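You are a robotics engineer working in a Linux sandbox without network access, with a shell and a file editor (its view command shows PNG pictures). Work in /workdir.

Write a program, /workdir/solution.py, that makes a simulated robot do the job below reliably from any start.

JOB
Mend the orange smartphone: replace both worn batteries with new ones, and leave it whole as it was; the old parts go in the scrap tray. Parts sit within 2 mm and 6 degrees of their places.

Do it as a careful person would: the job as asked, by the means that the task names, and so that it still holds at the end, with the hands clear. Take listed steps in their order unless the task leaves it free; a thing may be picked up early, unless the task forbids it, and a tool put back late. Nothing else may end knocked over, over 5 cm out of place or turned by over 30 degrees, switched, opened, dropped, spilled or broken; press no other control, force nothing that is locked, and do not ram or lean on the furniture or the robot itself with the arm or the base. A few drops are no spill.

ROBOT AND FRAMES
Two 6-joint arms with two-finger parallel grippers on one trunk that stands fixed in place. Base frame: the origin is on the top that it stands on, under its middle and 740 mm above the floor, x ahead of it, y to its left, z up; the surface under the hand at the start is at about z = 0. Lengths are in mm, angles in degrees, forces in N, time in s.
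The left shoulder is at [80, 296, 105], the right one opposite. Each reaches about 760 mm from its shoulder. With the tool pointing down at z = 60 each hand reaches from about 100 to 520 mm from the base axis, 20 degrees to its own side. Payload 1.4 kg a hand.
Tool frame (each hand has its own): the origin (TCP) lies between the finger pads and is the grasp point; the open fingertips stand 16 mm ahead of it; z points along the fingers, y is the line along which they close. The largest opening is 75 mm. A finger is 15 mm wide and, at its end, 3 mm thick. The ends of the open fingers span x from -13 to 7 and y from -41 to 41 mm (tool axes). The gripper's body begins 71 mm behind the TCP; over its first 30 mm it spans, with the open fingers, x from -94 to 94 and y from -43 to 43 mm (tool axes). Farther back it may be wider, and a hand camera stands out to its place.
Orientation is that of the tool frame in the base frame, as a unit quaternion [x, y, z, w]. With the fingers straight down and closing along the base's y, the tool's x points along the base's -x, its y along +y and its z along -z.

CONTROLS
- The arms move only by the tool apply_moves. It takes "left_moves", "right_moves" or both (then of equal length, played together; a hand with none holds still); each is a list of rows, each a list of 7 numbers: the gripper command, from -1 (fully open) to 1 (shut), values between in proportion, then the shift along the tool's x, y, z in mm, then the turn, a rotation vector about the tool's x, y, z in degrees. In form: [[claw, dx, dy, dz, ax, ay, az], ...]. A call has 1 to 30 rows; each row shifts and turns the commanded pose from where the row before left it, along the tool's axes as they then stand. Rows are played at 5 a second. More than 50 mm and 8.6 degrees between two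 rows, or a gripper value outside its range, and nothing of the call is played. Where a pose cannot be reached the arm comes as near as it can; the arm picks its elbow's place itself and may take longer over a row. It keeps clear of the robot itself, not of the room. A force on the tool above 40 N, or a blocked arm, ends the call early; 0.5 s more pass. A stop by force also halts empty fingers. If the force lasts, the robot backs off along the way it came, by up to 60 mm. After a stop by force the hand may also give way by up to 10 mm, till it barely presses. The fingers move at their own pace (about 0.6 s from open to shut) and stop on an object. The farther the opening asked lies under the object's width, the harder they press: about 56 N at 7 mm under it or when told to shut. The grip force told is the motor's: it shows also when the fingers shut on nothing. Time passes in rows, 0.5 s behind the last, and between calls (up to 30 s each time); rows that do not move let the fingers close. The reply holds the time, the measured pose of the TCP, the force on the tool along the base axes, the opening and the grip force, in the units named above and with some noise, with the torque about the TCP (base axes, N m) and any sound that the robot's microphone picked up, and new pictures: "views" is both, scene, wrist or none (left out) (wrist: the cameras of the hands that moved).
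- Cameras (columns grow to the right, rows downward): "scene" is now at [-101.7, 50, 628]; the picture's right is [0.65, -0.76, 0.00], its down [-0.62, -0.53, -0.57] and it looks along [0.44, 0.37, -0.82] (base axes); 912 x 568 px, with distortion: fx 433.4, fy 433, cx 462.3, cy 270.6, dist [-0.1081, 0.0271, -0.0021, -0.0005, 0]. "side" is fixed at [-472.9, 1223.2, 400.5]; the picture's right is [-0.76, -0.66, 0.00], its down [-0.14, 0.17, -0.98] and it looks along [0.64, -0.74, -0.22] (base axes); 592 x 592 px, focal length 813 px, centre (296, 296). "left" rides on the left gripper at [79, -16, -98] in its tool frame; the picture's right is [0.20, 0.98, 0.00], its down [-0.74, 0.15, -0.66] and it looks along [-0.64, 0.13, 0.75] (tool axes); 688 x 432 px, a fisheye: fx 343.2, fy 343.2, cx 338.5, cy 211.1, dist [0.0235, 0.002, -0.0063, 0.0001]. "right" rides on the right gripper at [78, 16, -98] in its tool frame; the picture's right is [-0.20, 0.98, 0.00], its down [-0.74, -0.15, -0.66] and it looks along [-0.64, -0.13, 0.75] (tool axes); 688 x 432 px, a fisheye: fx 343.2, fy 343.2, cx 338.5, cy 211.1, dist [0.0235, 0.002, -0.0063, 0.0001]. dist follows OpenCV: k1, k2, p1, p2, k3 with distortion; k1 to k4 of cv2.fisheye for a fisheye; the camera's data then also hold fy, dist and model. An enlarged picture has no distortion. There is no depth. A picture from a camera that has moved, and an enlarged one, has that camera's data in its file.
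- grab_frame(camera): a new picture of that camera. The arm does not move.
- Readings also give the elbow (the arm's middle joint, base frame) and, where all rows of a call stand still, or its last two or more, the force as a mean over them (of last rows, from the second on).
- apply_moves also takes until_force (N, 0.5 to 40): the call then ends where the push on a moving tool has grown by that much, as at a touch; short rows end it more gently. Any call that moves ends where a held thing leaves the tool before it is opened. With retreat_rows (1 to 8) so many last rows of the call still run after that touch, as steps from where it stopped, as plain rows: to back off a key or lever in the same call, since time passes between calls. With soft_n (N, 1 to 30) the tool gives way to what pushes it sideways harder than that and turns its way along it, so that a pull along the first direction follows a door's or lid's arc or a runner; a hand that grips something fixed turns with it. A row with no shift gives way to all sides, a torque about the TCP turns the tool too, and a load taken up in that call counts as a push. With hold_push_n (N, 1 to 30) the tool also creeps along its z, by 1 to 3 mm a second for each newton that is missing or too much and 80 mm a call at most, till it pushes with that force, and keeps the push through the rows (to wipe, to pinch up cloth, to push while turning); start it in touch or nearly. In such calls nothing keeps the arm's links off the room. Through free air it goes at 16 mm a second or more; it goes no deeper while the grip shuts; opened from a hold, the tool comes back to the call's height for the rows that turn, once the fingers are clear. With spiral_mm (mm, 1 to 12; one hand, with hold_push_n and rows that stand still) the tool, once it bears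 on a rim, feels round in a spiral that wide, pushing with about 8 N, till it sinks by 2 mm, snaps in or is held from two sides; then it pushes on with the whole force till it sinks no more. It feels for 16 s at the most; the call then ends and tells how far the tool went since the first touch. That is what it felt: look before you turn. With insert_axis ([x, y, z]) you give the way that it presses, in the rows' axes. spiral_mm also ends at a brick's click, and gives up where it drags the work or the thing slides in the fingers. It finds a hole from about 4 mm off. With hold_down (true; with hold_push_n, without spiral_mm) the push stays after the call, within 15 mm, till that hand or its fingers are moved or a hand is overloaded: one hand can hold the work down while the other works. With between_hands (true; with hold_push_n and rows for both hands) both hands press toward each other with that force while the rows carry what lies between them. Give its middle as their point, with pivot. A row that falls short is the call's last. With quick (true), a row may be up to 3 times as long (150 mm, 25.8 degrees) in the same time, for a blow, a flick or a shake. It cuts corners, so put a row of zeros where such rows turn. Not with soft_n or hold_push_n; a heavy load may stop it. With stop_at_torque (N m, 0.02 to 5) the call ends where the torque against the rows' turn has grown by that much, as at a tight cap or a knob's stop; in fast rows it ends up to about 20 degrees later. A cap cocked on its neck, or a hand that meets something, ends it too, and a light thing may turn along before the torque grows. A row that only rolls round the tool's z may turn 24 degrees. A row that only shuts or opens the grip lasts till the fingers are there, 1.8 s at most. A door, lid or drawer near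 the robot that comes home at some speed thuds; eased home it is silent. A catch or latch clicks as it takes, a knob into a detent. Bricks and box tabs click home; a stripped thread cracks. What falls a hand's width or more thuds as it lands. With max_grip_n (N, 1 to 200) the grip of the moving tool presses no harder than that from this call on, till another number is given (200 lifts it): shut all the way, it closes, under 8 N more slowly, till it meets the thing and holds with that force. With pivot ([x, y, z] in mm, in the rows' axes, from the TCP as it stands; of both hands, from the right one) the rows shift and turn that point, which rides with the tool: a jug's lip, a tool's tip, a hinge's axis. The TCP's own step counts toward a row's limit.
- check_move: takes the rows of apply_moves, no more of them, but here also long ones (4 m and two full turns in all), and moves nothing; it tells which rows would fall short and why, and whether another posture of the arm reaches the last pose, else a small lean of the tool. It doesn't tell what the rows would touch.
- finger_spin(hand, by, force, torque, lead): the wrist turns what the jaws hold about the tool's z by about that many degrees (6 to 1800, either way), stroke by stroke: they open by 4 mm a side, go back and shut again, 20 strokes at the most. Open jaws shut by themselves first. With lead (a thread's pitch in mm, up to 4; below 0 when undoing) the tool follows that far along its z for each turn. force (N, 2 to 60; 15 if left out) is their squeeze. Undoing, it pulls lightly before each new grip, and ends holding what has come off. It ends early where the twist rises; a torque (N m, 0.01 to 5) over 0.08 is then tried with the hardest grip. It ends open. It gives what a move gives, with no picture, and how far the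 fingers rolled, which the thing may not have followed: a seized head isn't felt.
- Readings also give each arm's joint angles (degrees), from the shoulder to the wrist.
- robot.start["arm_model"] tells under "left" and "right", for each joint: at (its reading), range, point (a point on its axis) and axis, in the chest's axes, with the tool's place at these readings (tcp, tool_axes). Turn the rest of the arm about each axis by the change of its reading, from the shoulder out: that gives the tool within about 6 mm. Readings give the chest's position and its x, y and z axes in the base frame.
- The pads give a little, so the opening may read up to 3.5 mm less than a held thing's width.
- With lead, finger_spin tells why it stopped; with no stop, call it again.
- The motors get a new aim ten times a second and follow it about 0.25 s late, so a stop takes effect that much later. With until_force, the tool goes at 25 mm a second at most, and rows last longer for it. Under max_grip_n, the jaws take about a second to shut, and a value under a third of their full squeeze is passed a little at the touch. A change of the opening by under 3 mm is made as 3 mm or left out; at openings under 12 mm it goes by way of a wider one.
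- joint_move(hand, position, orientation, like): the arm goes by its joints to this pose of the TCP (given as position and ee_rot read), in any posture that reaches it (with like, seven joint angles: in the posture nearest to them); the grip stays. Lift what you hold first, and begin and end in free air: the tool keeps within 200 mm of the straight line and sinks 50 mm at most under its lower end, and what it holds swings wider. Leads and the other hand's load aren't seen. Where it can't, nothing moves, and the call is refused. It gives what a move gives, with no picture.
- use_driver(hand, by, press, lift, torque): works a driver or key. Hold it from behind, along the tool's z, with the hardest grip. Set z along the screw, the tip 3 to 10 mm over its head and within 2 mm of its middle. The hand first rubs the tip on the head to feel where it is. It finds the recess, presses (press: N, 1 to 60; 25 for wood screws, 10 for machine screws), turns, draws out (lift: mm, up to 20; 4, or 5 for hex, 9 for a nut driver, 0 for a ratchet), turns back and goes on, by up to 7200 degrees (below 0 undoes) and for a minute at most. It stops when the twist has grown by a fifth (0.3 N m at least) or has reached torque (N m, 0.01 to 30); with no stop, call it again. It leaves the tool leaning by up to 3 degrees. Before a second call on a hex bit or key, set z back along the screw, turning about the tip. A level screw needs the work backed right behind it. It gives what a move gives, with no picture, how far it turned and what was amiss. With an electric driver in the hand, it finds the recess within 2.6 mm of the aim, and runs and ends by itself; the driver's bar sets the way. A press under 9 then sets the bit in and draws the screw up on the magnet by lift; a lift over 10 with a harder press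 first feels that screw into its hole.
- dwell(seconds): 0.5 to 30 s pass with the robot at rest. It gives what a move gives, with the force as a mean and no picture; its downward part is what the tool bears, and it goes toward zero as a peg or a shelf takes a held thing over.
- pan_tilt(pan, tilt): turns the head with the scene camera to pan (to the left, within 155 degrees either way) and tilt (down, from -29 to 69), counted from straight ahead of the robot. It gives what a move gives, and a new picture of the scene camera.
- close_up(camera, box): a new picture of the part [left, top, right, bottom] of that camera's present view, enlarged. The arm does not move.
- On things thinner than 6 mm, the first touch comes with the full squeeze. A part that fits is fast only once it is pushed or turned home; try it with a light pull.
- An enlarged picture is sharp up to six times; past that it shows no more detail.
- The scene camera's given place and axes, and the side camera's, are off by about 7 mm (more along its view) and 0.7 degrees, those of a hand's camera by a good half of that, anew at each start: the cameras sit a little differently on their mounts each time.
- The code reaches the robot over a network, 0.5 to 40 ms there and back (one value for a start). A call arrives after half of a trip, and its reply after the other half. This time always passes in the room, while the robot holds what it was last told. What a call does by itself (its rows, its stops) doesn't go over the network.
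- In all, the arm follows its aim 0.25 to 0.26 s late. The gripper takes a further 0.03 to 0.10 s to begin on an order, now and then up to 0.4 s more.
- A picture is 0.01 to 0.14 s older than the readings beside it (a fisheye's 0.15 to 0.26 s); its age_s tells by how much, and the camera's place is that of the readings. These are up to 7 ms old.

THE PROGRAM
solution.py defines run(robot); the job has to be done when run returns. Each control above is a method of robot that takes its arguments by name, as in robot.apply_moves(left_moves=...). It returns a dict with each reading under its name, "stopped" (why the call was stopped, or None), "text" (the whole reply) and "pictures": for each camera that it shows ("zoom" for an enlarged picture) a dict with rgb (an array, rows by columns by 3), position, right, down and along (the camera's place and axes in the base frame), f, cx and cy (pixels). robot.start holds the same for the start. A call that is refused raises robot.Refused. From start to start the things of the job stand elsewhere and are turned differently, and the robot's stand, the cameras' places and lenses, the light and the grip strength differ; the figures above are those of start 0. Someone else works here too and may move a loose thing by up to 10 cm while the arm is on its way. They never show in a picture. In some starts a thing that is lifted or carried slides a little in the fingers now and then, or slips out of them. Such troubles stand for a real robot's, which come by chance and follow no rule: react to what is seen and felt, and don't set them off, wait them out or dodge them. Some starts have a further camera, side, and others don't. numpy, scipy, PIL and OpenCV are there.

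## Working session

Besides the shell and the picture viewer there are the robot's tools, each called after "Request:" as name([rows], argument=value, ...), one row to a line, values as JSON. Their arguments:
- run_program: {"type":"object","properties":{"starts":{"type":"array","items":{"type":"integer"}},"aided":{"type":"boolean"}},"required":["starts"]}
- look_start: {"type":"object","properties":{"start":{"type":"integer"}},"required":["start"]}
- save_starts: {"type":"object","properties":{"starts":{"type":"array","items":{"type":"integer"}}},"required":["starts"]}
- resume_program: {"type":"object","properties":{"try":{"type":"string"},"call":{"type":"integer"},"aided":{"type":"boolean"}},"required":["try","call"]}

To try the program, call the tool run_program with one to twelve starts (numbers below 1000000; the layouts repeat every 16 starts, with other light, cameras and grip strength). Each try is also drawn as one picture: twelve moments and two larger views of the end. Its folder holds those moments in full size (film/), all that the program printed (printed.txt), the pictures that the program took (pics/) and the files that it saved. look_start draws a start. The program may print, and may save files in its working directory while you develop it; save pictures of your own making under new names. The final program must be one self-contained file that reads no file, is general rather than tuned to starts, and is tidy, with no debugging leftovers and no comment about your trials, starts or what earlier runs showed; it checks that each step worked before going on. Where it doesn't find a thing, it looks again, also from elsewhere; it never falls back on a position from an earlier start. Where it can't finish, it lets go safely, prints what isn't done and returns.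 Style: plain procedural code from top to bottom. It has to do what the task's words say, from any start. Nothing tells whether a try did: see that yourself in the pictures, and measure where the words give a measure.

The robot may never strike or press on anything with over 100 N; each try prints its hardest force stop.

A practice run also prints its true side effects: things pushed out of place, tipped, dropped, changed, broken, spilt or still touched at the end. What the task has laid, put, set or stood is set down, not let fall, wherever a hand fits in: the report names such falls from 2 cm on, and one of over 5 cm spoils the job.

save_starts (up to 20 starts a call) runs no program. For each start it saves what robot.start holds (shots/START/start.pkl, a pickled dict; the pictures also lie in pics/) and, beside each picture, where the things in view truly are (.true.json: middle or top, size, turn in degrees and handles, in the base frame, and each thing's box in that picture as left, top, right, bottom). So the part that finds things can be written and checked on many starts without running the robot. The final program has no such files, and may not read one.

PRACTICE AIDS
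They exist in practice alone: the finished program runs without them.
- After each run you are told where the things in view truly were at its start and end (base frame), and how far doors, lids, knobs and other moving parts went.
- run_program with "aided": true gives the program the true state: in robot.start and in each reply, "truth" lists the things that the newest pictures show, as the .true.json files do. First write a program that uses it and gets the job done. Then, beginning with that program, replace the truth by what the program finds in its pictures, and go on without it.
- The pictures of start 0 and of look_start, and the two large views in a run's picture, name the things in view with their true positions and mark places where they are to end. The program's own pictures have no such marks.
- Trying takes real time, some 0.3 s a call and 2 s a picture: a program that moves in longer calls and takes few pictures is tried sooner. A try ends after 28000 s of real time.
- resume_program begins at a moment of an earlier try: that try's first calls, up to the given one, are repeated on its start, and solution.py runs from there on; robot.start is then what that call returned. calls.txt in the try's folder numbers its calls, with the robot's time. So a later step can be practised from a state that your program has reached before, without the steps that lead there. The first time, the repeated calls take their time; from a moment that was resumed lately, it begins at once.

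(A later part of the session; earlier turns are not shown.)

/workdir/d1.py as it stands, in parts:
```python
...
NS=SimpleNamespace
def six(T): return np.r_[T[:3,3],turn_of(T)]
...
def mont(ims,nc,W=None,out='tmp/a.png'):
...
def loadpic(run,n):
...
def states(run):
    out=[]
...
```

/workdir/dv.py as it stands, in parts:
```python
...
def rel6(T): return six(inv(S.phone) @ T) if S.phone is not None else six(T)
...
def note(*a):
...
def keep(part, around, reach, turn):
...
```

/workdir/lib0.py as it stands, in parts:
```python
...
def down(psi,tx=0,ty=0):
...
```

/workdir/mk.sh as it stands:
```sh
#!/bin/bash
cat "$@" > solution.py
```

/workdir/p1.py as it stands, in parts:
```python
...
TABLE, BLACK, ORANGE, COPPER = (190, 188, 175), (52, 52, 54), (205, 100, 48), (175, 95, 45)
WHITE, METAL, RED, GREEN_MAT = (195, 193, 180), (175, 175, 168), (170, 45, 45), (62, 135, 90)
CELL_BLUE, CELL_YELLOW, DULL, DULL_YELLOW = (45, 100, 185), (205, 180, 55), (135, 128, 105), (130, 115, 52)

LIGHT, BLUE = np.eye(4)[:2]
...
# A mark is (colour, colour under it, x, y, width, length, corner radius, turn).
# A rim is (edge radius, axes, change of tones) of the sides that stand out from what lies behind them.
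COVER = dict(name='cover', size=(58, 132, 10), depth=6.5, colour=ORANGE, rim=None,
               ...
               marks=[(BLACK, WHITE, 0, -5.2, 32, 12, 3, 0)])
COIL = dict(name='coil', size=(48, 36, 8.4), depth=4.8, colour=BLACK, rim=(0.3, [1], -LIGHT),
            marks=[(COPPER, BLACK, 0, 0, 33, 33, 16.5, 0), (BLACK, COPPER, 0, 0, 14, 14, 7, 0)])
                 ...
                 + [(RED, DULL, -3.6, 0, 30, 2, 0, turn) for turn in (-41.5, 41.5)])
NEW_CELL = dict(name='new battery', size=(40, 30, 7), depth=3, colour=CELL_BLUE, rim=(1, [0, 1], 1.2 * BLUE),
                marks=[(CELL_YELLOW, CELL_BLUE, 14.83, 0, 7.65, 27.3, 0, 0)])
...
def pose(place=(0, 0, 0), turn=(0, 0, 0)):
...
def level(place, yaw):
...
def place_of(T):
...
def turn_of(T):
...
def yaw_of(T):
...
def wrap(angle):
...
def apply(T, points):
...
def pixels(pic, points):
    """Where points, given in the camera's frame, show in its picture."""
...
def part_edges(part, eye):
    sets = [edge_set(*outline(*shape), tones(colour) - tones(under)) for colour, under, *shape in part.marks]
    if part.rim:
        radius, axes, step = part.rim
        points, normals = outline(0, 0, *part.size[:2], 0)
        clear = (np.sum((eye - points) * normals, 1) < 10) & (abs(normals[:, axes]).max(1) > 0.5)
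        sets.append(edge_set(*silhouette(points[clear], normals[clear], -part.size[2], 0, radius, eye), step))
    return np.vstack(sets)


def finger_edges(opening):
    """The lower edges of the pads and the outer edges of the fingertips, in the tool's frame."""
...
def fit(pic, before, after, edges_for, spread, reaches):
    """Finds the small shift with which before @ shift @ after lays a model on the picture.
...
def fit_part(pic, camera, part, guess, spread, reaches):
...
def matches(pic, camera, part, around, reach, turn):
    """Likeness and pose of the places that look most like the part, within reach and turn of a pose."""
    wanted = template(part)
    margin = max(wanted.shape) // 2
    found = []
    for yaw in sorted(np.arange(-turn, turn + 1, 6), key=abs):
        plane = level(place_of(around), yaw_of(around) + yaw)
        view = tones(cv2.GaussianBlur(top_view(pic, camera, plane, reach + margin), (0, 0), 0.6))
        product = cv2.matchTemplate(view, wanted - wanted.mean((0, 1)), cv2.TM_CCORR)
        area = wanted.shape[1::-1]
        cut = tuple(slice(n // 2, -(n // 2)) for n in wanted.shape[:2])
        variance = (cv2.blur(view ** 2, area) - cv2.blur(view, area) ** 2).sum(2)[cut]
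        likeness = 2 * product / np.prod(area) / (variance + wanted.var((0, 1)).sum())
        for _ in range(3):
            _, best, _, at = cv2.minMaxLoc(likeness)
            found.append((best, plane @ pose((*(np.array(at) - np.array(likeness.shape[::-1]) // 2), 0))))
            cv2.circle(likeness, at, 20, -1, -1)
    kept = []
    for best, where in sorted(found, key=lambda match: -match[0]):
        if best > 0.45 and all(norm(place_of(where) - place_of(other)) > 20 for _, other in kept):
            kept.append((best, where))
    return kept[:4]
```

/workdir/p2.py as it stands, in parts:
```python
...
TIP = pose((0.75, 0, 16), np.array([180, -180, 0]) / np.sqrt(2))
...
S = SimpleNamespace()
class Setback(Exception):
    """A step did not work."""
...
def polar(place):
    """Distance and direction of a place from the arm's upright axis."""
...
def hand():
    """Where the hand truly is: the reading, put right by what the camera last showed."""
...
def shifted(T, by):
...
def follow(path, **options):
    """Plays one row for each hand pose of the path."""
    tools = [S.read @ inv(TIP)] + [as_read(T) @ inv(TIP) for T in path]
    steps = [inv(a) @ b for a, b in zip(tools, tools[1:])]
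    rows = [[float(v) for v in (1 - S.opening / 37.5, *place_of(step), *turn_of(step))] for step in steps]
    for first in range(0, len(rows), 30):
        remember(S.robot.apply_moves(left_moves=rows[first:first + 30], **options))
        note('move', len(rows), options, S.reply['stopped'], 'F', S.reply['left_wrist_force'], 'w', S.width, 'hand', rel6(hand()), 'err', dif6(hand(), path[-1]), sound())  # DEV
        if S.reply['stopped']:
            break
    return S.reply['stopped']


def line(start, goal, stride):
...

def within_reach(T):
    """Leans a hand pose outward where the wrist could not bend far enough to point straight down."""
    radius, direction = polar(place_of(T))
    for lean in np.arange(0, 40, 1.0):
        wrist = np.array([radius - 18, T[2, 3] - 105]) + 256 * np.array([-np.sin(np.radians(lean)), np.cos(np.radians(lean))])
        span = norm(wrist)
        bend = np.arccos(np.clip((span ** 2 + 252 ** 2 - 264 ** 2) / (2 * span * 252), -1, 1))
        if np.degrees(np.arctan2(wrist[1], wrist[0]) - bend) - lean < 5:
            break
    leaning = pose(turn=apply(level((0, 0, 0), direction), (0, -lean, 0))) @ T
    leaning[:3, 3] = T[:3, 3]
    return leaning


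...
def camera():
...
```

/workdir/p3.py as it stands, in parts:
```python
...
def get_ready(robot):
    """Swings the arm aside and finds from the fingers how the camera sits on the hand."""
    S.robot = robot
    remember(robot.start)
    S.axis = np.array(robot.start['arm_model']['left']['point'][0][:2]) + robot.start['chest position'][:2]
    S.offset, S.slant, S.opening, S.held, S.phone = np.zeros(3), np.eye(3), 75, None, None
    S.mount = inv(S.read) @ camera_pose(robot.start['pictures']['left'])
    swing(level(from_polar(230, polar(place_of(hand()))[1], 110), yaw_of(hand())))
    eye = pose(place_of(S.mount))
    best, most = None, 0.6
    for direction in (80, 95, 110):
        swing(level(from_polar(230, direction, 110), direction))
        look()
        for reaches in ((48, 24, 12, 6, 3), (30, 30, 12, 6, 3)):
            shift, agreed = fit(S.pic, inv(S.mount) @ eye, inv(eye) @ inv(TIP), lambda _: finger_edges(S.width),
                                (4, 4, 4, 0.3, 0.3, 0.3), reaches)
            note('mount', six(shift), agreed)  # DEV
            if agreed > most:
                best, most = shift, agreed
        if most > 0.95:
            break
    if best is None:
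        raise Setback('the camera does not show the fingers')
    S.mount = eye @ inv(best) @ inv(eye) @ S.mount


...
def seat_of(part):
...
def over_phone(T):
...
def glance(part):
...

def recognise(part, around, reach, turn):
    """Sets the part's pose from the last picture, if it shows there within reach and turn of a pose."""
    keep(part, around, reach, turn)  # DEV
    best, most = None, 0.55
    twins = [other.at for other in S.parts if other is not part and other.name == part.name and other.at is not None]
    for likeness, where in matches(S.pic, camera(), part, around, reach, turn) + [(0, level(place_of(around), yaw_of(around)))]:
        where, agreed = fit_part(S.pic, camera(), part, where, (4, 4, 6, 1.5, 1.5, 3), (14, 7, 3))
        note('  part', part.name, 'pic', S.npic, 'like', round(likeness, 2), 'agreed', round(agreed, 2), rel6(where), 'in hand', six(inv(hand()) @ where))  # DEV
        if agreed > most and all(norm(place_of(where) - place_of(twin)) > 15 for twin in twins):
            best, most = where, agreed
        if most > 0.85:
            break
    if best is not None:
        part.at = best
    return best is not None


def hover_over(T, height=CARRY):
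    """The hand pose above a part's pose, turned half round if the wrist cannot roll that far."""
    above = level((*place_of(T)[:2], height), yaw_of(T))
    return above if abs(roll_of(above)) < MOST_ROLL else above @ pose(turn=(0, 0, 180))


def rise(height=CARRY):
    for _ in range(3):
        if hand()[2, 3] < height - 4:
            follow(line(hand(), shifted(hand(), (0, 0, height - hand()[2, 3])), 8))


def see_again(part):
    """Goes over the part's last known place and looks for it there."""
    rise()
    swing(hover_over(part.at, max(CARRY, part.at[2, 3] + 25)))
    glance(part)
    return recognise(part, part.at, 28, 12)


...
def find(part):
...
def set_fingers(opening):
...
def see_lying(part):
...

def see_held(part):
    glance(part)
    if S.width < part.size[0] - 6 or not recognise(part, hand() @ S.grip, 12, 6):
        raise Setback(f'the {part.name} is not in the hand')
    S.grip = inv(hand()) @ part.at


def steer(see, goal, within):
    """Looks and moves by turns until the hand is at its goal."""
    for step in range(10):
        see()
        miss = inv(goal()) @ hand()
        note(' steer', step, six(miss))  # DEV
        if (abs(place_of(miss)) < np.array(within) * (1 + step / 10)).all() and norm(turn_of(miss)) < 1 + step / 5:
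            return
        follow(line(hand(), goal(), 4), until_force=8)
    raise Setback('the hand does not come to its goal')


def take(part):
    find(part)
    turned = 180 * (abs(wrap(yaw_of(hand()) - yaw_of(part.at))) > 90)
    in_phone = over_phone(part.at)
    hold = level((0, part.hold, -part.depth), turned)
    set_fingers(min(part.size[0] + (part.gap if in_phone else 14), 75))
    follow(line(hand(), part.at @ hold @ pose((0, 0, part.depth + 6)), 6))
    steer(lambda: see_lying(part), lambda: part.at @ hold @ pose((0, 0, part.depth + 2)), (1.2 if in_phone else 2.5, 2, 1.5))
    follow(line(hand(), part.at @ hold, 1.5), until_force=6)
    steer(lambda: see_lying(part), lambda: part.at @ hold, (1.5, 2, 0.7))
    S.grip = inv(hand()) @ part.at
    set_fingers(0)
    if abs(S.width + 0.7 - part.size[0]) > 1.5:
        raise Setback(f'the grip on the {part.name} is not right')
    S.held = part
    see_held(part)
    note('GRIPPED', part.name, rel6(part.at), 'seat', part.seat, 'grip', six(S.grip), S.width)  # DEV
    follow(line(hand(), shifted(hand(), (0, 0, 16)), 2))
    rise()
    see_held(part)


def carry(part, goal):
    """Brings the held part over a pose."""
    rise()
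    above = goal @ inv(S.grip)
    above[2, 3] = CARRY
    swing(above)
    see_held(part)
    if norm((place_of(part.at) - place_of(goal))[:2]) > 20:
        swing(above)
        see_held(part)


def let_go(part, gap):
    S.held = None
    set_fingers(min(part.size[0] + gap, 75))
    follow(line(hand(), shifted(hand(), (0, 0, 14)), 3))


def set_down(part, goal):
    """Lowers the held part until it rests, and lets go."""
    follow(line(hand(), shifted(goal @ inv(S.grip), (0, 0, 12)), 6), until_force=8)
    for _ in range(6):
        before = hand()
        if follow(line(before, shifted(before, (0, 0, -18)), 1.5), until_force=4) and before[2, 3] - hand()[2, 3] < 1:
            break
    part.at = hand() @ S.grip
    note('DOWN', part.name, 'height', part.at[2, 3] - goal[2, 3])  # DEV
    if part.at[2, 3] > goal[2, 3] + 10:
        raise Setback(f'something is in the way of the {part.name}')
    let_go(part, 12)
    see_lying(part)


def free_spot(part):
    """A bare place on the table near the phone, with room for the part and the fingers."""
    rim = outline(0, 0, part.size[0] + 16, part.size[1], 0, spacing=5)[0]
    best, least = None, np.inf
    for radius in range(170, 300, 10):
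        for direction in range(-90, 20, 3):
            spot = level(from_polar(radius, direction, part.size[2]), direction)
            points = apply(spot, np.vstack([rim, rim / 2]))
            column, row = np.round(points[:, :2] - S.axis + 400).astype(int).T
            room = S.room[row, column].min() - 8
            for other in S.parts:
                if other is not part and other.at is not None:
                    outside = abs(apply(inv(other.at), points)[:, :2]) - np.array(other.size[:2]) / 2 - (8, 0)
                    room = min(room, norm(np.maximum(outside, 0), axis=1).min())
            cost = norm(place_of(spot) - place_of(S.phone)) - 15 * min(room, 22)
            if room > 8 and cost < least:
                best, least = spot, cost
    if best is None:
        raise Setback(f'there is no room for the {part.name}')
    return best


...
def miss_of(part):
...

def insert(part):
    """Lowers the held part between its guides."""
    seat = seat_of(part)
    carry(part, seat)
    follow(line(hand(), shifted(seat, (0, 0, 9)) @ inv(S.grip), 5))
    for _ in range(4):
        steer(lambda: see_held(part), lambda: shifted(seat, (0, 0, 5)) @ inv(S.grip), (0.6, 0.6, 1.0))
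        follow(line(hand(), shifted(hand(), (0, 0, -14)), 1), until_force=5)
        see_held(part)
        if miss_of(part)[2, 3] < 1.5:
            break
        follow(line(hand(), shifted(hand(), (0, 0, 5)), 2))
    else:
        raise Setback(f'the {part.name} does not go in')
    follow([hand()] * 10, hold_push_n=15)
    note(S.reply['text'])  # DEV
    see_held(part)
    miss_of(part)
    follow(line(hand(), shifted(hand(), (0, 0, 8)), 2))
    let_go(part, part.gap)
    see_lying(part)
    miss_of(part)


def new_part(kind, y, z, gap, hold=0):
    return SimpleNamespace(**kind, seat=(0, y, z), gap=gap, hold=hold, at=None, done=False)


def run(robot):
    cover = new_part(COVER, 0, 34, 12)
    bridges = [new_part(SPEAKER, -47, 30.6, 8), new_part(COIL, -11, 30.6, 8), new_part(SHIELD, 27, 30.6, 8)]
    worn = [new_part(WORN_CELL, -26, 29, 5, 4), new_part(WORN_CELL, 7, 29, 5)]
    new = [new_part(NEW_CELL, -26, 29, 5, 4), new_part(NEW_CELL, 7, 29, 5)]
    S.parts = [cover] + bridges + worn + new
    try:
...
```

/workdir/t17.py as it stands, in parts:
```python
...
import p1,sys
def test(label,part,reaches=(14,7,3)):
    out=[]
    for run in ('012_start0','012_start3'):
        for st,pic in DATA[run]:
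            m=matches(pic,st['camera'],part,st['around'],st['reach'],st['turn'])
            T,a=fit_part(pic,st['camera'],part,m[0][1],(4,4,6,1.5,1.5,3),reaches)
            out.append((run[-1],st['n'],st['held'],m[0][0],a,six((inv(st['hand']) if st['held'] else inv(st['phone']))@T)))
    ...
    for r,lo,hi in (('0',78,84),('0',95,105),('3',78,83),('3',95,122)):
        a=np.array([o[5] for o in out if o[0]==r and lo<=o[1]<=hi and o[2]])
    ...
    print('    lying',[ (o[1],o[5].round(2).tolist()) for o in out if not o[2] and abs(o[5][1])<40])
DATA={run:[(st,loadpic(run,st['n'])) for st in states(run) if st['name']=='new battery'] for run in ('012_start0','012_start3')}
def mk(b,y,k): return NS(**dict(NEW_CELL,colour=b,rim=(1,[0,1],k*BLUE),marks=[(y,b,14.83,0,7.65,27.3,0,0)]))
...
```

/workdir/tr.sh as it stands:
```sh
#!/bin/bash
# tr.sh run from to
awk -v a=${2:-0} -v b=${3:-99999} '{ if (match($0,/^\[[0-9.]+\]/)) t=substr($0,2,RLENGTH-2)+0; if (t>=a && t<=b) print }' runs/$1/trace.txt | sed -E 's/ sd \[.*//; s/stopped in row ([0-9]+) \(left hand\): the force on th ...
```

```bash
cd /workdir && cat > t18.py <<'E'
from d1 import *
def mk(b,y,k,ax=[0,1]): return NS(**dict(NEW_CELL,colour=b,rim=(1,ax,k*BLUE),marks=[(y,b,14.83,0,7.65,27.3,0,0)]))
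part=mk((45,72,120),(130,112,50),0.6)
res=[]
for run in ('012_start0','012_start3'):
    rows=[]
    for st in states(run):
        if st['name']!='new battery' or not st['held'] or st['n']<95: continue
        pic=loadpic(run,st['n'])
        m=matches(pic,st['camera'],part,st['around'],st['reach'],st['turn'])
        T,a=fit_part(pic,st['camera'],part,m[0][1],(4,4,6,1.5,1.5,3),(14,7,3))
        h=130
        c=np.round(pixels(pic,apply(inv(st['camera'])@T,[0,0,0]))).astype(int)
        im=cv2.resize(pic['rgb'][c[1]-h:c[1]+h,c[0]-h:c[0]+h],None,fx=2.3,fy=2.3,interpolation=cv2.INTER_CUBIC)
        f,g,mm,_=fit.dbg
        for u,r in zip(f[g],mm): cv2.circle(im,tuple(np.round((u-c+h+.5)*2.3-.5).astype(int)),2,(0,255,0) if abs(r)<1.2 else (255,0,255),-1)
        s=six(inv(st['hand'])@T); cv2.putText(im,f"{st['n']} {s[1:].round(1)}",(5,20),0,.6,(255,255,0),2)
        rows.append((s,im))
    med=np.median([r[0] for r in rows],0)
    rows.sort(key=lambda r:-abs(r[0]-med).sum())
    res+=[r[1] for r in rows[:3]]
    print(med)
mont(res,3)
E
python t18.py
```

```text
[-0.05  0.8   3.44  0.55 -0.24  0.14]
[-0.15 -0.4   3.73 -0.05 -0.1   0.01]
```

View /workdir/tmp/a.png

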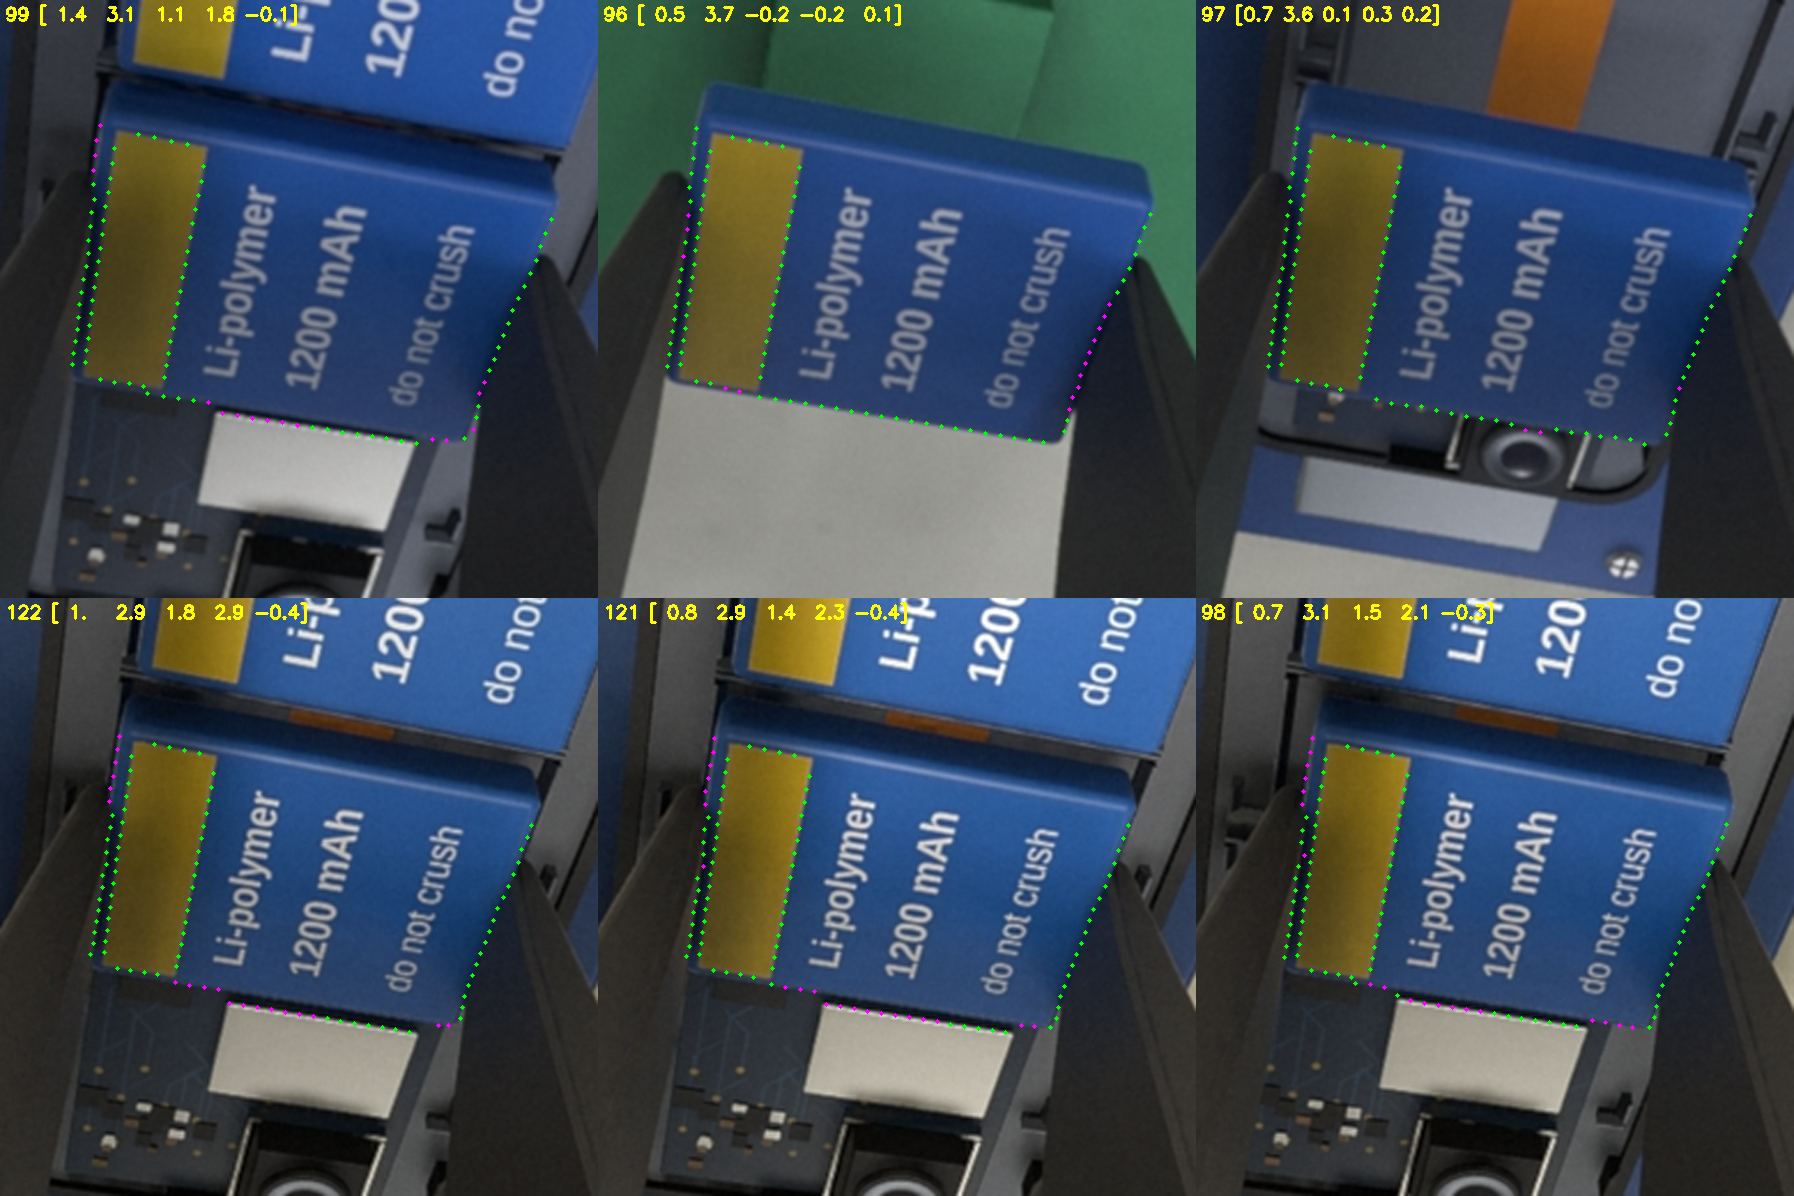

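```bash
cd /workdir && python - <<'E'
import re
s=open('t17.py').read()
s=s[:s.index("def mk(")]
s=s.replace("def test(label,part,reaches=(14,7,3)):","def test(label,part,reaches=(14,7,3),sp=(4,4,6,1.5,1.5,3)):").replace("m[0][1],(4,4,6,1.5,1.5,3),reaches","m[0][1],sp,reaches")
s+='''
def mk(b,y,k,ax=[0,1]): return NS(**dict(NEW_CELL,colour=b,rim=(1,ax,k*BLUE),marks=[(y,b,14.83,0,7.65,27.3,0,0)]))
test('x only',mk((45,72,120),(130,112,50),0.6,[0]))
test('x only tight',mk((45,72,120),(130,112,50),0.6,[0]),sp=(4,4,6,1.5,0.4,3))
test('xy tight',mk((45,72,120),(130,112,50),0.6,[0,1]),sp=(4,4,6,1.5,0.4,3))
'''
open('t19.py','w').write(s)
E
python t19.py
```

```text
x only like min 0.71 agreed min/mean 0.69 0.94
    0 78 mean [-0.04 -4.66  2.15 -0.99 -0.71  0.09] sd [0.   0.07 0.15 0.15 0.24 0.03] maxdev [0.01 0.14 0.29 0.32 0.46 0.05]
    0 95 mean [-0.05  0.66  3.52  0.26 -0.39  0.16] sd [0.01 0.17 0.2  0.4  0.29 0.04] maxdev [0.01 0.37 0.43 0.77 0.71 0.09]
    3 78 mean [-0.13 -3.06  5.2  -0.32 -0.69  0.02] sd [0.01 0.1  0.09 0.15 0.21 0.04] maxdev [0.01 0.23 0.2  0.29 0.44 0.06]
    3 95 mean [-0.15 -0.48  3.81 -0.   -0.33  0.03] sd [0.   0.1  0.1  0.21 0.23 0.02] maxdev [0.01 0.33 0.27 0.88 0.61 0.04]
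    lying [(85, [-0.17, -26.84, 29.12, -1.1, -0.81, 0.27]), (106, [-0.29, 6.07, 29.17, -0.06, -1.17, -0.05]), (84, [0.02, -26.91, 29.17, -0.63, -0.29, 0.33]), (123, [0.03, 6.41, 29.05, 0.26, -1.07, 0.15])]
x only tight like min 0.71 agreed min/mean 0.69 0.94
    0 78 mean [-0.04 -4.51  2.09 -0.76  0.07  0.12] sd [0.   0.09 0.14 0.14 0.2  0.05] maxdev [0.01 0.24 0.26 0.31 0.44 0.08]
    0 95 mean [-0.05  0.79  3.42  0.37 -0.06  0.16] sd [0.   0.14 0.18 0.33 0.28 0.03] maxdev [0.01 0.33 0.41 0.55 0.58 0.08]
    3 78 mean [-0.13 -2.81  5.01 -0.12 -0.03  0.02] sd [0.01 0.12 0.09 0.16 0.3  0.03] maxdev [0.01 0.2  0.16 0.27 0.51 0.05]
    3 95 mean [-0.15 -0.42  3.78  0.06 -0.12  0.04] sd [0.   0.09 0.09 0.2  0.23 0.02] maxdev [0.01 0.24 0.25 0.8  0.47 0.05]
    lying [(85, [-0.18, -26.56, 28.86, -0.83, -0.12, 0.25]), (106, [-0.28, 6.51, 28.77, 0.25, -0.15, -0.09]), (84, [0.02, -26.82, 29.11, -0.56, -0.05, 0.34]), (123, [0.02, 6.8, 28.69, 0.45, -0.13, 0.14])]
xy tight like min 0.71 agreed min/mean 0.7 0.89
    0 78 mean [-0.04 -4.46  2.08 -0.65  0.14  0.07] sd [0.   0.07 0.14 0.14 0.18 0.06] maxdev [0.01 0.19 0.3  0.38 0.43 0.11]
    0 95 mean [-0.05  0.78  3.43  0.34 -0.06  0.15] sd [0.01 0.15 0.17 0.31 0.26 0.09] maxdev [0.01 0.3  0.36 0.68 0.54 0.27]
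    3 78 mean [-0.13 -2.76  5.    0.08  0.02 -0.02] sd [0.01 0.05 0.06 0.12 0.23 0.08] maxdev [0.02 0.12 0.11 0.32 0.38 0.12]
    3 95 mean [-0.15 -0.36  3.82  0.39 -0.07  0.  ] sd [0.   0.15 0.22 1.01 0.2  0.05] maxdev [0.01 0.67 0.72 3.01 0.53 0.14]
    lying [(85, [-0.18, -26.51, 28.84, -0.73, -0.06, 0.21]), (106, [-0.28, 6.54, 28.76, 0.31, -0.12, -0.12]), (84, [0.02, -26.81, 29.1, -0.54, -0.02, 0.33]), (123, [0.02, 6.74, 28.72, 0.35, -0.22, 0.2])]
```

```bash
cd /workdir && python - <<'E'
s=open('p1.py').read()
s=s.replace("WHITE, METAL, RED, GREEN_MAT = (195, 193, 180), (175, 175, 168), (170, 45, 45), (62, 135, 90)","WHITE, METAL, RED = (195, 193, 180), (175, 175, 168), (170, 45, 45)")
s=s.replace("CELL_BLUE, CELL_YELLOW, DULL, DULL_YELLOW = (45, 100, 185), (205, 180, 55),","CELL_BLUE, CELL_YELLOW, DULL, DULL_YELLOW = (45, 72, 120), (130, 112, 50),")
s=s.replace("rim=(0.3, [1], -LIGHT)","rim=(0.3, 1, -LIGHT)").replace("rim=(1, [0, 1], 1.2 * BLUE)","rim=(1, 0, 0.6 * BLUE)")
s=s.replace("# A rim is (edge radius, axes, change of tones) of the sides that stand out from what lies behind them.","# A rim is (edge radius, axis, change of tones) of the sides that stand out from what lies behind them.")
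s=s.replace("radius, axes, step = part.rim","radius, axis, step = part.rim").replace("(abs(normals[:, axes]).max(1) > 0.5)","(abs(normals[:, axis]) > 0.5)")
s=s.replace("plane = level(place_of(around), yaw_of(around) + yaw)","plane = around @ pose(turn=(0, 0, yaw))")
open('p1.py','w').write(s)

s=open('p2.py').read()
s=s.replace('''        if S.reply['stopped']:
            break
    return S.reply['stopped']
''','''        if S.held and S.width < S.held.size[0] - 6:
            raise Setback(f'the {S.held.name} has slipped out')
        if S.reply['stopped']:
            break
    return S.reply['stopped']
''')
s=s.replace('''def within_reach(T):''','''def move_up(by, stride, **options):
    return follow(line(hand(), shifted(hand(), (0, 0, by)), stride), **options)


def hop(goal, straight):
    """Comes down on a goal afresh, always by the same way, since the joints stick in small moves.

    The last part of the way is straight down."""
    start, above = hand(), shifted(goal, (0, 0, straight))
    clear = shifted(start, (0, 0, max(above[2, 3] + 4 - start[2, 3], 0)))
    top = shifted(above, apply(level((0, 0, 8), polar(place_of(goal))[1]), (0, -3, 0)))
    way = line(start, clear, 5) + line(clear, top, 5) + line(top, above, 4.6)
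    return follow(way + (line(above, goal, 4.6) if straight else []), until_force=8)


def within_reach(T):''')
open('p2.py','w').write(s)

s=open('p3.py').read()
s=s.replace('''        for reaches in ((48, 24, 12, 6, 3), (30, 30, 12, 6, 3)):
            shift, agreed = fit(S.pic, inv(S.mount) @ eye, inv(eye) @ inv(TIP), lambda _: finger_edges(S.width),
                                (4, 4, 4, 0.3, 0.3, 0.3), reaches)
            note('mount', six(shift), agreed)  # DEV
            if agreed > most:
                best, most = shift, agreed
''','''        shift, agreed = fit(S.pic, inv(S.mount) @ eye, inv(eye) @ inv(TIP), lambda _: finger_edges(S.width),
                            (4, 4, 4, 0.3, 0.3, 0.3), (48, 24, 12, 6, 3))
        note('mount', six(shift), agreed)  # DEV
        if agreed > most:
            best, most = shift, agreed
''')
a=s.index('def recognise('); b=s.index('def hover_over(')
s=s[:a]+'''def guesses(part, around, reach, turn):
    yield around
    yield from (where for _, where in matches(S.pic, camera(), part, around, reach, turn))


def recognise(part, around, reach, turn):
    """Sets the part's pose from the last picture, if it shows there within reach and turn of a pose."""
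    keep(part, around, reach, turn)  # DEV
    best, most = None, 0.55
    spread = (4, 4, 6, 2, 0.4, 3) if part is S.held else (4, 4, 6, 1.5, 1.5, 3)
    twins = [other.at for other in S.parts if other is not part and other.name == part.name and other.at is not None]
    for guess in guesses(part, around, reach, turn):
        where, agreed = fit_part(S.pic, camera(), part, guess, spread, (14, 7, 3))
        note('  part', part.name, 'pic', S.npic, 'prior' if guess is around else 'match', 'agreed', round(agreed, 2), rel6(where), 'in hand', six(inv(hand()) @ where))  # DEV
        if agreed > most and all(norm(place_of(where) - place_of(twin)) > 15 for twin in twins):
            best, most = where, agreed
        if most > 0.85:
            break
    if best is not None:
        part.at = best
    return best is not None


'''+s[b:]
s=s.replace("            follow(line(hand(), shifted(hand(), (0, 0, height - hand()[2, 3])), 8))","            move_up(height - hand()[2, 3], 8)")
s=s.replace("    return recognise(part, part.at, 28, 12)","    return recognise(part, level(place_of(part.at), yaw_of(part.at)), 28, 12)")
a=s.index('def see_held('); b=s.index('def carry(')
s=s[:a]+'''def see_held(part):
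    glance(part)
    if not recognise(part, hand() @ S.grip, 12, 6):
        raise Setback(f'the {part.name} does not show in the hand')
    S.grip = inv(hand()) @ part.at


def steer(see, goal, within, straight=0):
    """Moves and looks by turns until the hand is at its goal."""
    for step in range(8):
        hop(goal(), straight)
        see()
        miss = inv(goal()) @ hand()
        note(' steer', step, six(miss))  # DEV
        if (abs(place_of(miss)) < np.array(within) * (1 + step / 8)).all() and norm(turn_of(miss)) < 1.2 + step / 4:
            return
    raise Setback('the hand does not come to its goal')


def take(part):
    find(part)
    turned = 180 * (abs(wrap(yaw_of(hand()) - yaw_of(part.at))) > 90)
    in_phone = over_phone(part.at)
    hold = level((0, part.hold, -part.depth), turned)
    set_fingers(min(part.size[0] + (part.gap if in_phone else 14), 75))
    steer(lambda: see_lying(part), lambda: part.at @ hold @ pose((0, 0, part.depth + 4)), (1.5 if in_phone else 3, 3, 2.5))
    steer(lambda: see_lying(part), lambda: part.at @ hold, (1.5, 2, 0.7), part.depth + 2)
    S.grip = inv(hand()) @ part.at
    set_fingers(0)
    if abs(S.width + 0.7 - part.size[0]) > 1.5:
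        raise Setback(f'the grip on the {part.name} is not right')
    S.held = part
    see_held(part)
    note('GRIPPED', part.name, rel6(part.at), 'seat', part.seat, 'grip', six(S.grip), S.width)  # DEV
    move_up(16, 2)
    rise()
    see_held(part)


'''+s[b:]
s=s.replace("    follow(line(hand(), shifted(hand(), (0, 0, 14)), 3))","    move_up(14, 3)")
s=s.replace("if follow(line(before, shifted(before, (0, 0, -18)), 1.5), until_force=4) and","if move_up(-18, 1.5, until_force=4) and")
s=s.replace("for radius in range(170, 300, 10):\n        for direction in range(-90, 20, 3):","for radius in range(185, 310, 10):\n        for direction in range(-80, 20, 3):")
a=s.index('def insert('); b=s.index('def new_part(')
s=s[:a]+'''def insert(part):
    """Lowers the held part between its guides and pushes it home."""
    seat = seat_of(part)
    carry(part, seat)
    for _ in range(5):
        steer(lambda: see_held(part), lambda: shifted(seat, (0, 0, 6)) @ inv(S.grip), (1, 1, 1.5))
        hop(shifted(seat, (0, 0, -1)) @ inv(S.grip), 6)
        see_held(part)
        miss = miss_of(part)
        if miss[2, 3] < 2.2 and abs(miss[:2, 3]).max() < 1.1:
            break
        move_up(8, 4)
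    else:
        raise Setback(f'the {part.name} does not go in')
    for force in (12, 18, 25):
        move_up(-44, 1.5, until_force=force)
        note(S.reply['text'])  # DEV
        see_held(part)
        if miss_of(part)[2, 3] < 0.7 or 'battery' in part.name:
            break
    let_go(part, part.gap)
    see_lying(part)
    miss_of(part)
    set_fingers(0)
    steer(lambda: see_lying(part), lambda: part.at @ pose((0, 0, 4)), (2, 2, 2))
    move_up(-44, 1.5, until_force=15)
    note(S.reply['text'])  # DEV
    move_up(12, 4)
    set_fingers(60)
    see_lying(part)
    miss_of(part)


'''+s[b:]
s=s.replace("""    steer(lambda: see_lying(part), lambda: part.at @ pose((0, 0, 4)), (2, 2, 2))
""","""    steer(lambda: glance(part), lambda: part.at @ pose((0, 0, 4)), (2, 2, 2))
""")
open('p3.py','w').write(s)
E
./mk.sh p1.py p2.py dv.py p3.py && python -c "import solution"
```

```text
(no output)
```

Request:
run_program(starts=[0,3])

```text
start 0: the program ran to its end; ended at 116 s after 93 calls; force stops 0; side effects: rp shield is still touched; picture: runs/015_start0/film.png
truly, at the start (base frame, mm): blue battery middle [269.0, 522.0, 14.0], turned -75.0 degrees; blue battery middle [191.0, 501.0, 14.0], turned -75.0 degrees; phone cover middle [269.0, 348.0, 29.0], turned -90.0 degrees; scrap tray top [299.0, 163.0, 4.0], turned -90.0 degrees; power bank cover middle [354.0, -188.0, 10.0], turned -90.0 degrees; scrap tray middle [299.0, 163.0, 11.0], turned -90.0 degrees; power bank leaflet middle [533.0, -188.0, 133.0], turned -90.0 degrees; black work mat middle [304.0, -188.0, 2.0], turned -90.0 degrees; power bank case middle [262.0, -188.0, 10.0], turned -90.0 degrees; orange phone leaflet middle [488.0, 445.0, 133.0], turned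 -91.0 degrees; charge display middle [339.0, -8.0, 14.0], turned -90.0 degrees; small parts mat middle [299.0, -8.0, 5.0], turned -90.0 degrees; charger board middle [265.0, -8.0, 14.0], turned -90.0 degrees; green parts mat middle [230.0, 511.0, 5.0], turned -75.0 degrees
truly, at the end (base frame, mm): blue battery middle [269.0, 522.0, 14.0], turned -75.0 degrees; blue battery middle [191.0, 501.0, 14.0], turned -75.0 degrees; charging board middle [269.0, 295.0, 25.0], turned -90.0 degrees; connector shield middle [268.0, 375.0, 49.0], turned -90.0 degrees; charging coil middle [137.0, 12.0, 4.0], turned -165.0 degrees; speaker module middle [169.0, 53.0, 4.0], turned -156.0 degrees; phone cover middle [134.0, 141.0, 5.0], turned -157.0 degrees; worn battery middle [269.0, 355.0, 26.0], turned -90.0 degrees; worn battery middle [269.0, 322.0, 26.0], turned -90.0 degrees; scrap tray top [299.0, 163.0, 4.0], turned -90.0 degrees; green parts mat middle [230.0, 511.0, 5.0], turned -75.0 degrees; power bank cover middle [354.0, -188.0, 10.0], turned -90.0 degrees; power bank leaflet middle [533.0, -188.0, 133.0], turned -90.0 degrees; black work mat middle [304.0, -188.0, 2.0], turned -90.0 degrees; power bank case middle [262.0, -188.0, 10.0], turned -90.0 degrees; scrap tray middle [299.0, 163.0, 11.0], turned -90.0 degrees
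Not done: there is no room for the shield

start 3: the program ran to its end; ended at 257 s after 219 calls; force stops 0; side effects: rp cell1 is still touched; picture: runs/015_start3/film.png
truly, at the start (base frame, mm): blue battery middle [281.0, 550.0, 14.0], turned -93.0 degrees; blue battery middle [201.0, 554.0, 14.0], turned -93.0 degrees; phone cover middle [319.0, 348.0, 29.0], turned -90.0 degrees; scrap tray top [349.0, 163.0, 4.0], turned -90.0 degrees; power bank cover middle [404.0, -188.0, 10.0], turned -90.0 degrees; orange phone leaflet middle [559.0, 286.0, 133.0], turned -87.0 degrees; black work mat middle [354.0, -188.0, 2.0], turned -90.0 degrees; scrap tray middle [349.0, 163.0, 11.0], turned -90.0 degrees; power bank case middle [312.0, -188.0, 10.0], turned -90.0 degrees; power bank leaflet middle [583.0, -188.0, 133.0], turned -90.0 degrees; charge display middle [389.0, -8.0, 14.0], turned -90.0 degrees; small parts mat middle [349.0, -8.0, 5.0], turned -90.0 degrees; charger board middle [315.0, -8.0, 14.0], turned -90.0 degrees; green parts mat middle [241.0, 552.0, 5.0], turned -93.0 degrees
truly, at the end (base frame, mm): blue battery middle [281.0, 550.0, 14.0], turned -93.0 degrees; blue battery middle [317.0, 312.0, 31.0], turned -90.0 degrees; camera module middle [310.0, 401.0, 27.0], turned -90.0 degrees; charging board middle [319.0, 295.0, 25.0], turned -90.0 degrees; connector shield middle [128.0, 46.0, 4.0], turned -168.0 degrees; charging coil middle [197.0, 60.0, 4.0], turned -153.0 degrees; speaker module middle [238.0, 98.0, 4.0], turned -141.0 degrees; phone cover middle [171.0, 165.0, 5.0], turned -144.0 degrees; worn battery middle [371.0, 162.0, 8.0], turned 179.0 degrees; worn battery middle [319.0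, 161.0, 8.0], turned 179.0 degrees; scrap tray top [349.0, 163.0, 4.0], turned -90.0 degrees; power bank cover middle [404.0, -188.0, 10.0], turned -90.0 degrees; scrap tray middle [349.0, 163.0, 11.0], turned -90.0 degrees; black work mat middle [354.0, -188.0, 2.0], turned -90.0 degrees; power bank case middle [312.0, -188.0, 10.0], turned -90.0 degrees; power bank leaflet middle [583.0, -188.0, 133.0], turned -90.0 degrees
Not done: the new battery does not go in
```

```bash
cd /workdir && ./tr.sh 015_start3 | grep "steer\|GRIPPED\|DOWN\|MISS" | cut -c1-150
```

```text
[20.8] steer 0 [4.13 0.35 3.88 0.45 -0.67 -0.56]
[22.3] steer 1 [1.4 -0.13 -0.32 0.04 -0.18 -0.04]
[24.1] steer 0 [-0.79 0.05 1.27 -0. -0.05 -0.]
[26.5] steer 1 [-0.89 0.62 -1.02 -0.09 0.14 0.01]
[28.9] steer 2 [1.05 -0.05 -1. -0.07 0.15 0.22]
[31.0] steer 3 [0.18 0.22 0.87 0.03 -0.18 0.1]
[32.4] GRIPPED cover [-0.12 0.01 33.79 0.14 -0.33 -0.07] seat (0, 0, 34) grip [-0.05 -0.07 7.66 0.03 0.12 -0.09] 57.8
[45.4] DOWN cover height 1.3449765165771765
[55.2] steer 0 [3.24 0.31 3.3 0.45 -0.05 0.19]
[56.8] steer 1 [0.5 0.02 -0.27 -0.19 -0.12 0.24]
[58.8] steer 0 [1.1 -0.23 -0.9 -0.27 0.1 0.23]
[61.0] steer 1 [-1.82 -0.4 0.15 -0.18 -0. -0.28]
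[63.3] steer 2 [0.01 -0.18 -0.15 -0.13 0.02 -0.3]
[64.7] GRIPPED speaker [0.06 -46.84 30.4 -0.71 -0.02 0.02] seat (0, -47, 30.6) grip [-0.09 0.17 5.69 0.17 -0.02 0.3] 47.5
[77.5] DOWN speaker height 1.4464532858310015
[86.9] steer 0 [0.77 0.49 4.34 -0.53 -0.37 0.18]
[88.5] steer 1 [2.36 0.74 0.78 -0.07 -0.33 0.09]
[90.0] steer 2 [0.31 -0.88 -0.38 0.15 0.14 0.04]
[91.8] steer 0 [-1.33 0.49 -1.03 0.05 0.35 0.19]
[94.2] steer 1 [-0.05 1.39 -0.41 0.26 -0.01 0.16]
[95.4] GRIPPED coil [-0.19 -10.78 30.22 0.43 -0.27 -0.06] seat (0, -11, 30.6) grip [-0.14 -1.1 5.54 -0.09 0.05 0.05] 47.5
[108.9] DOWN coil height 3.58782840471868
[119.8] steer 0 [-1.93 2.02 2.27 -0.14 -0.09 0.21]
[121.4] steer 1 [1.56 1.22 1.82 -0.07 -0.15 0.26]
[123.3] steer 0 [-0.06 -0.88 -0.67 0.11 0.13 -0.44]
[124.7] GRIPPED shield [0.01 26.13 31.07 0.24 -0.18 -0.1] seat (0, 27, 30.6) grip [-0.04 0.78 6.25 -0.05 -0.12 0.32] 47.5
[138.8] DOWN shield height 4.254547418231656
[149.4] steer 0 [1.72 3.62 4.64 0.33 -0.55 0.65]
[150.9] steer 1 [0.56 2.17 0.4 -0.01 -0.21 0.24]
[152.9] steer 0 [-0.54 -0.41 1.09 0.25 0.13 0.05]
[154.9] steer 1 [-0.43 -0.81 1.08 0.18 0.11 -0.04]
[156.8] steer 2 [0.8 -0.4 0.95 -0.1 0.05 -0.25]
[159.2] steer 3 [-1.47 -0.84 0.71 -0.24 0.44 0.12]
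[160.4] GRIPPED worn battery [0.17 -26.75 29.57 -1.63 -1.04 -0.16] seat (0, -26, 29) grip [-0.03 -3.42 2.03 0.35 -0.44 -0.28] 38.9
[175.8] DOWN worn battery height -0.29943551325845874
[186.5] steer 0 [0.52 -0.76 0.9 0.66 -0.12 0.34]
[188.3] steer 0 [0.4 1.36 -0.23 0.08 0.01 0.34]
[189.3] GRIPPED worn battery [0.32 5.95 29.4 -1.24 -0.18 -0.09] seat (0, 7, 29) grip [-0.08 -1.56 3.45 -0.22 -0.09 -0.24] 39.3
[204.0] DOWN worn battery height -0.4278577291864494
[216.1] steer 0 [-5.58 1.58 3.43 0.32 -0.19 1.17]
[217.7] steer 1 [-0.22 2.61 1.05 -0.02 -0.2 0.68]
[219.6] steer 0 [-0.15 -1.69 -1.19 -0.28 -0.18 -0.05]
[221.8] steer 1 [-0.35 -1.19 0.47 -0.11 -0.01 -0.11]
[223.3] GRIPPED new battery [-119.63 214.66 18.32 0.89 -0.69 -3.54] seat (0, -26, 29) grip [-0.13 -2.14 4.66 0.27 -0.01 0.16] 39.3
[231.9] steer 0 [-1.7 2.02 3.48 0.41 -0.07 -0.04]
[233.5] steer 1 [-0.33 1.02 -0.69 0.4 0.03 -0.06]
[235.5] MISS new battery [0.82 0.24 4.9 -0.18 -0.08 -0.35]
[237.9] steer 0 [-0.82 -0.61 -0.09 -0.61 0.06 0.37]
[239.7] MISS new battery [0.7 0.3 4.9 0.16 -0.66 -0.27]
[242.0] steer 0 [2.19 -0.16 4.82 -0.4 -0.08 0.12]
[243.4] steer 1 [-0.4 0.72 -0.68 0.15 0.13 0.11]
[245.3] MISS new battery [1.16 -0.3 4.69 -0.3 -0.2 -0.19]
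[247.8] steer 0 [-0.73 -0.49 1.25 -1.06 -0.04 0.17]
[249.6] MISS new battery [-0.07 0.48 4.89 0.72 -0.03 -0.64]
[252.1] steer 0 [1.64 1.6 2.6 -0.22 -0.13 0.18]
[253.6] steer 1 [0.11 0.66 -1.13 -0.01 -0.03 0.35]
[255.6] MISS new battery [-0.92 -0.65 4.75 0.26 -0.42 -0.41]
```

```bash
cd /workdir && ./tr.sh 015_start3 205 232 | cut -c1-200
```

```text
[205.0] move 1 {'max_grip_n': 22} F [0.4, -0.9, -0.3] w 52.1 hand [46.25 -195.38 7.19 0.06 0.24 -91.] err [0.2 0.1 0. 0. -0. 0.11] 
[206.5] move 5 {} F [0.5, 0.0, 0.0] w 52.1 hand [46.06 -194.94 17.79 -0.12 0.61 -91.] err [-0.2 0.43 -3.4 0.12 0.34 0.] 
[206.5] part worn battery pic 63 prior agreed 0.89 [44.8 -195.01 9.95 -1.1 0.43 -90.86] in hand [0.13 -1.2 -7.85 -0.51 -0.74 0.13]
[207.9] move 4 {} F [-0.6, -0.7, -0.4] w 52.1 hand [45.4 -194.33 47.89 -0.03 0.52 -91.] err [-0.67 0.6 -0.11 -0. -0.11 -0.] 
[212.8] move 22 {} F [-0.8, -0.3, 0.2] w 52.1 hand [-125.94 196.36 49.79 -0.01 -0. -4.67] err [3.34 -1.26 1.79 -0.01 -0. -0.32] 
[212.8] part new battery pic 64 prior agreed 0.0 [-129.25 197.67 17. 0. 0. -4.35] in hand [-3.42 1.04 -32.79 0.01 0.01 0.32]
[212.8] part new battery pic 64 match agreed 1.0 [-123.2 216.68 18.66 0.79 -0.8 -2.24] in hand [1.07 20.48 -31.13 0.83 -0.76 2.43]
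[213.6] move 1 {'max_grip_n': 22} F [-0.1, -0.2, -0.1] w 52.1 hand [-126.08 196.26 49.79 -0.01 0.16 -4.67] err [-0.15 -0.1 -0. 0.01 0.16 -0.] 
[216.1] move 10 {uf8} F [-0.1, -0.9, 0.2] w 52.1 hand [-124.82 221.72 24.79 1.25 -1.01 -1.92] err [-1.74 1.07 2.08 0.46 -0.21 0.32] 
[216.1] part new battery pic 65 prior agreed 1.0 [-119.45 215.96 17.34 0.95 -0.8 -3.09] in hand [5.44 -5.73 -7.41 -0.32 0.19 -1.17]
[216.1] steer 0 [-5.58 1.58 3.43 0.32 -0.19 1.17]
[217.7] move 5 {uf8} F [-0.3, 0.1, 0.6] w 52.1 hand [-118.17 220.79 23.49 0.87 -0.91 -2.73] err [1.11 0.92 2.08 -0.09 -0.11 0.36] 
[217.7] part new battery pic 66 prior agreed 1.0 [-118.27 214.26 18.34 0.89 -0.71 -3.41] in hand [0.12 -6.61 -5.05 0.02 0.2 -0.68]
[217.7] steer 1 [-0.22 2.61 1.05 -0.02 -0.2 0.68]
[219.6] move 7 {uf8} F [-0.4, 0.8, -0.2] w 52.1 hand [-118.24 216.94 13.79 0.7 -0.91 -3.54] err [-0.22 -1.36 -1.62 -0.19 -0.2 -0.13] 
[219.6] part new battery pic 67 prior agreed 1.0 [-118.28 214.56 17.94 0.98 -0.74 -3.48] in hand [0.16 -2.33 4.18 0.28 0.18 0.05]
[219.6] steer 0 [-0.15 -1.69 -1.19 -0.28 -0.18 -0.05]
[221.8] move 8 {uf8} F [0.9, 0.1, 0.5] w 52.1 hand [-119. 217.38 16.09 0.78 -0.67 -3.54] err [-0.98 -1.24 1.07 -0.2 0.07 -0.06] 
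[221.8] part new battery pic 68 prior agreed 1.0 [-118.85 214.51 18.57 0.89 -0.67 -3.43] in hand [0.35 -2.81 2.52 0.11 0.01 0.11]
[221.8] steer 1 [-0.35 -1.19 0.47 -0.11 -0.01 -0.11]
[223.3] move 1 {'max_grip_n': 22} F [-0.6, 0.2, 0.9] w 39.3 hand [-119.31 216.84 13.69 0.62 -0.67 -3.7] err [-0.3 -0.55 -2.4 -0.16 0.01 -0.16] 
[223.3] part new battery pic 69 prior agreed 0.94 [-119.63 214.66 18.32 0.89 -0.69 -3.54] in hand [-0.13 -2.14 4.66 0.27 -0.01 0.16]
[223.3] GRIPPED new battery [-119.63 214.66 18.32 0.89 -0.69 -3.54] seat (0, -26, 29) grip [-0.13 -2.14 4.66 0.27 -0.01 0.16] 39.3
[225.7] move 9 {} F [-0.6, 0.1, -0.8] w 39.3 hand [-119.19 217.25 25.69 0.3 -0.34 -3.7] err [0.11 0.41 -4. -0.31 0.33 0.] 
[226.8] move 3 {} F [-0.3, 0.3, -1.0] w 39.3 hand [-119.01 216.44 46.89 0.3 -0.34 -3.7] err [0.2 -0.8 -1.11 0. 0. -0.] 
[226.8] part new battery pic 70 prior agreed 0.95 [-119.3 214.16 51.61 0.14 -0.39 -3.53] in hand [-0.11 -2.27 4.74 -0.16 -0.06 0.17]
[230.0] move 13 {} F [0.0, 0.5, -0.1] w 39.3 hand [1.93 -21.9 50.7 0.27 -0.46 -0.22] err [1.78 1.84 2.7 0.12 -0.52 -0.05] 
[230.0] plate pic 71 0.65 hand [1.84 -14.18 50.7 -0.01 -0.22 -0.07] jump [-0.12 7.72 -0.04 -0.28 0.25 0.15]
[230.0] part new battery pic 71 prior agreed 0.99 [1.7 -16.36 55.4 0.44 -0.33 0.1] in hand [-0.11 -2.18 4.71 0.46 -0.11 0.16]
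[231.9] move 7 {uf8} F [-0.4, -0.3, -0.1] w 39.3 hand [-1.64 -24.69 32.7 -0.2 0.18 0.02] err [-1.74 -0.86 2.42 0.26 0.07 0.18] 
[231.9] plate pic 72 0.41 hand [-1.58 -21.67 33.62 0.23 0.08 -0.14] jump [0.06 3.02 0.93 0.42 -0.1 -0.16]
[231.9] part new battery pic 72 prior agreed 0.95 [-1.7 -24.01 38.47 0.41 -0.07 -0.04] in hand [-0.12 -2.31 4.86 0.18 -0.15 0.1]
[231.9] steer 0 [-1.7 2.02 3.48 0.41 -0.07 -0.04]
```

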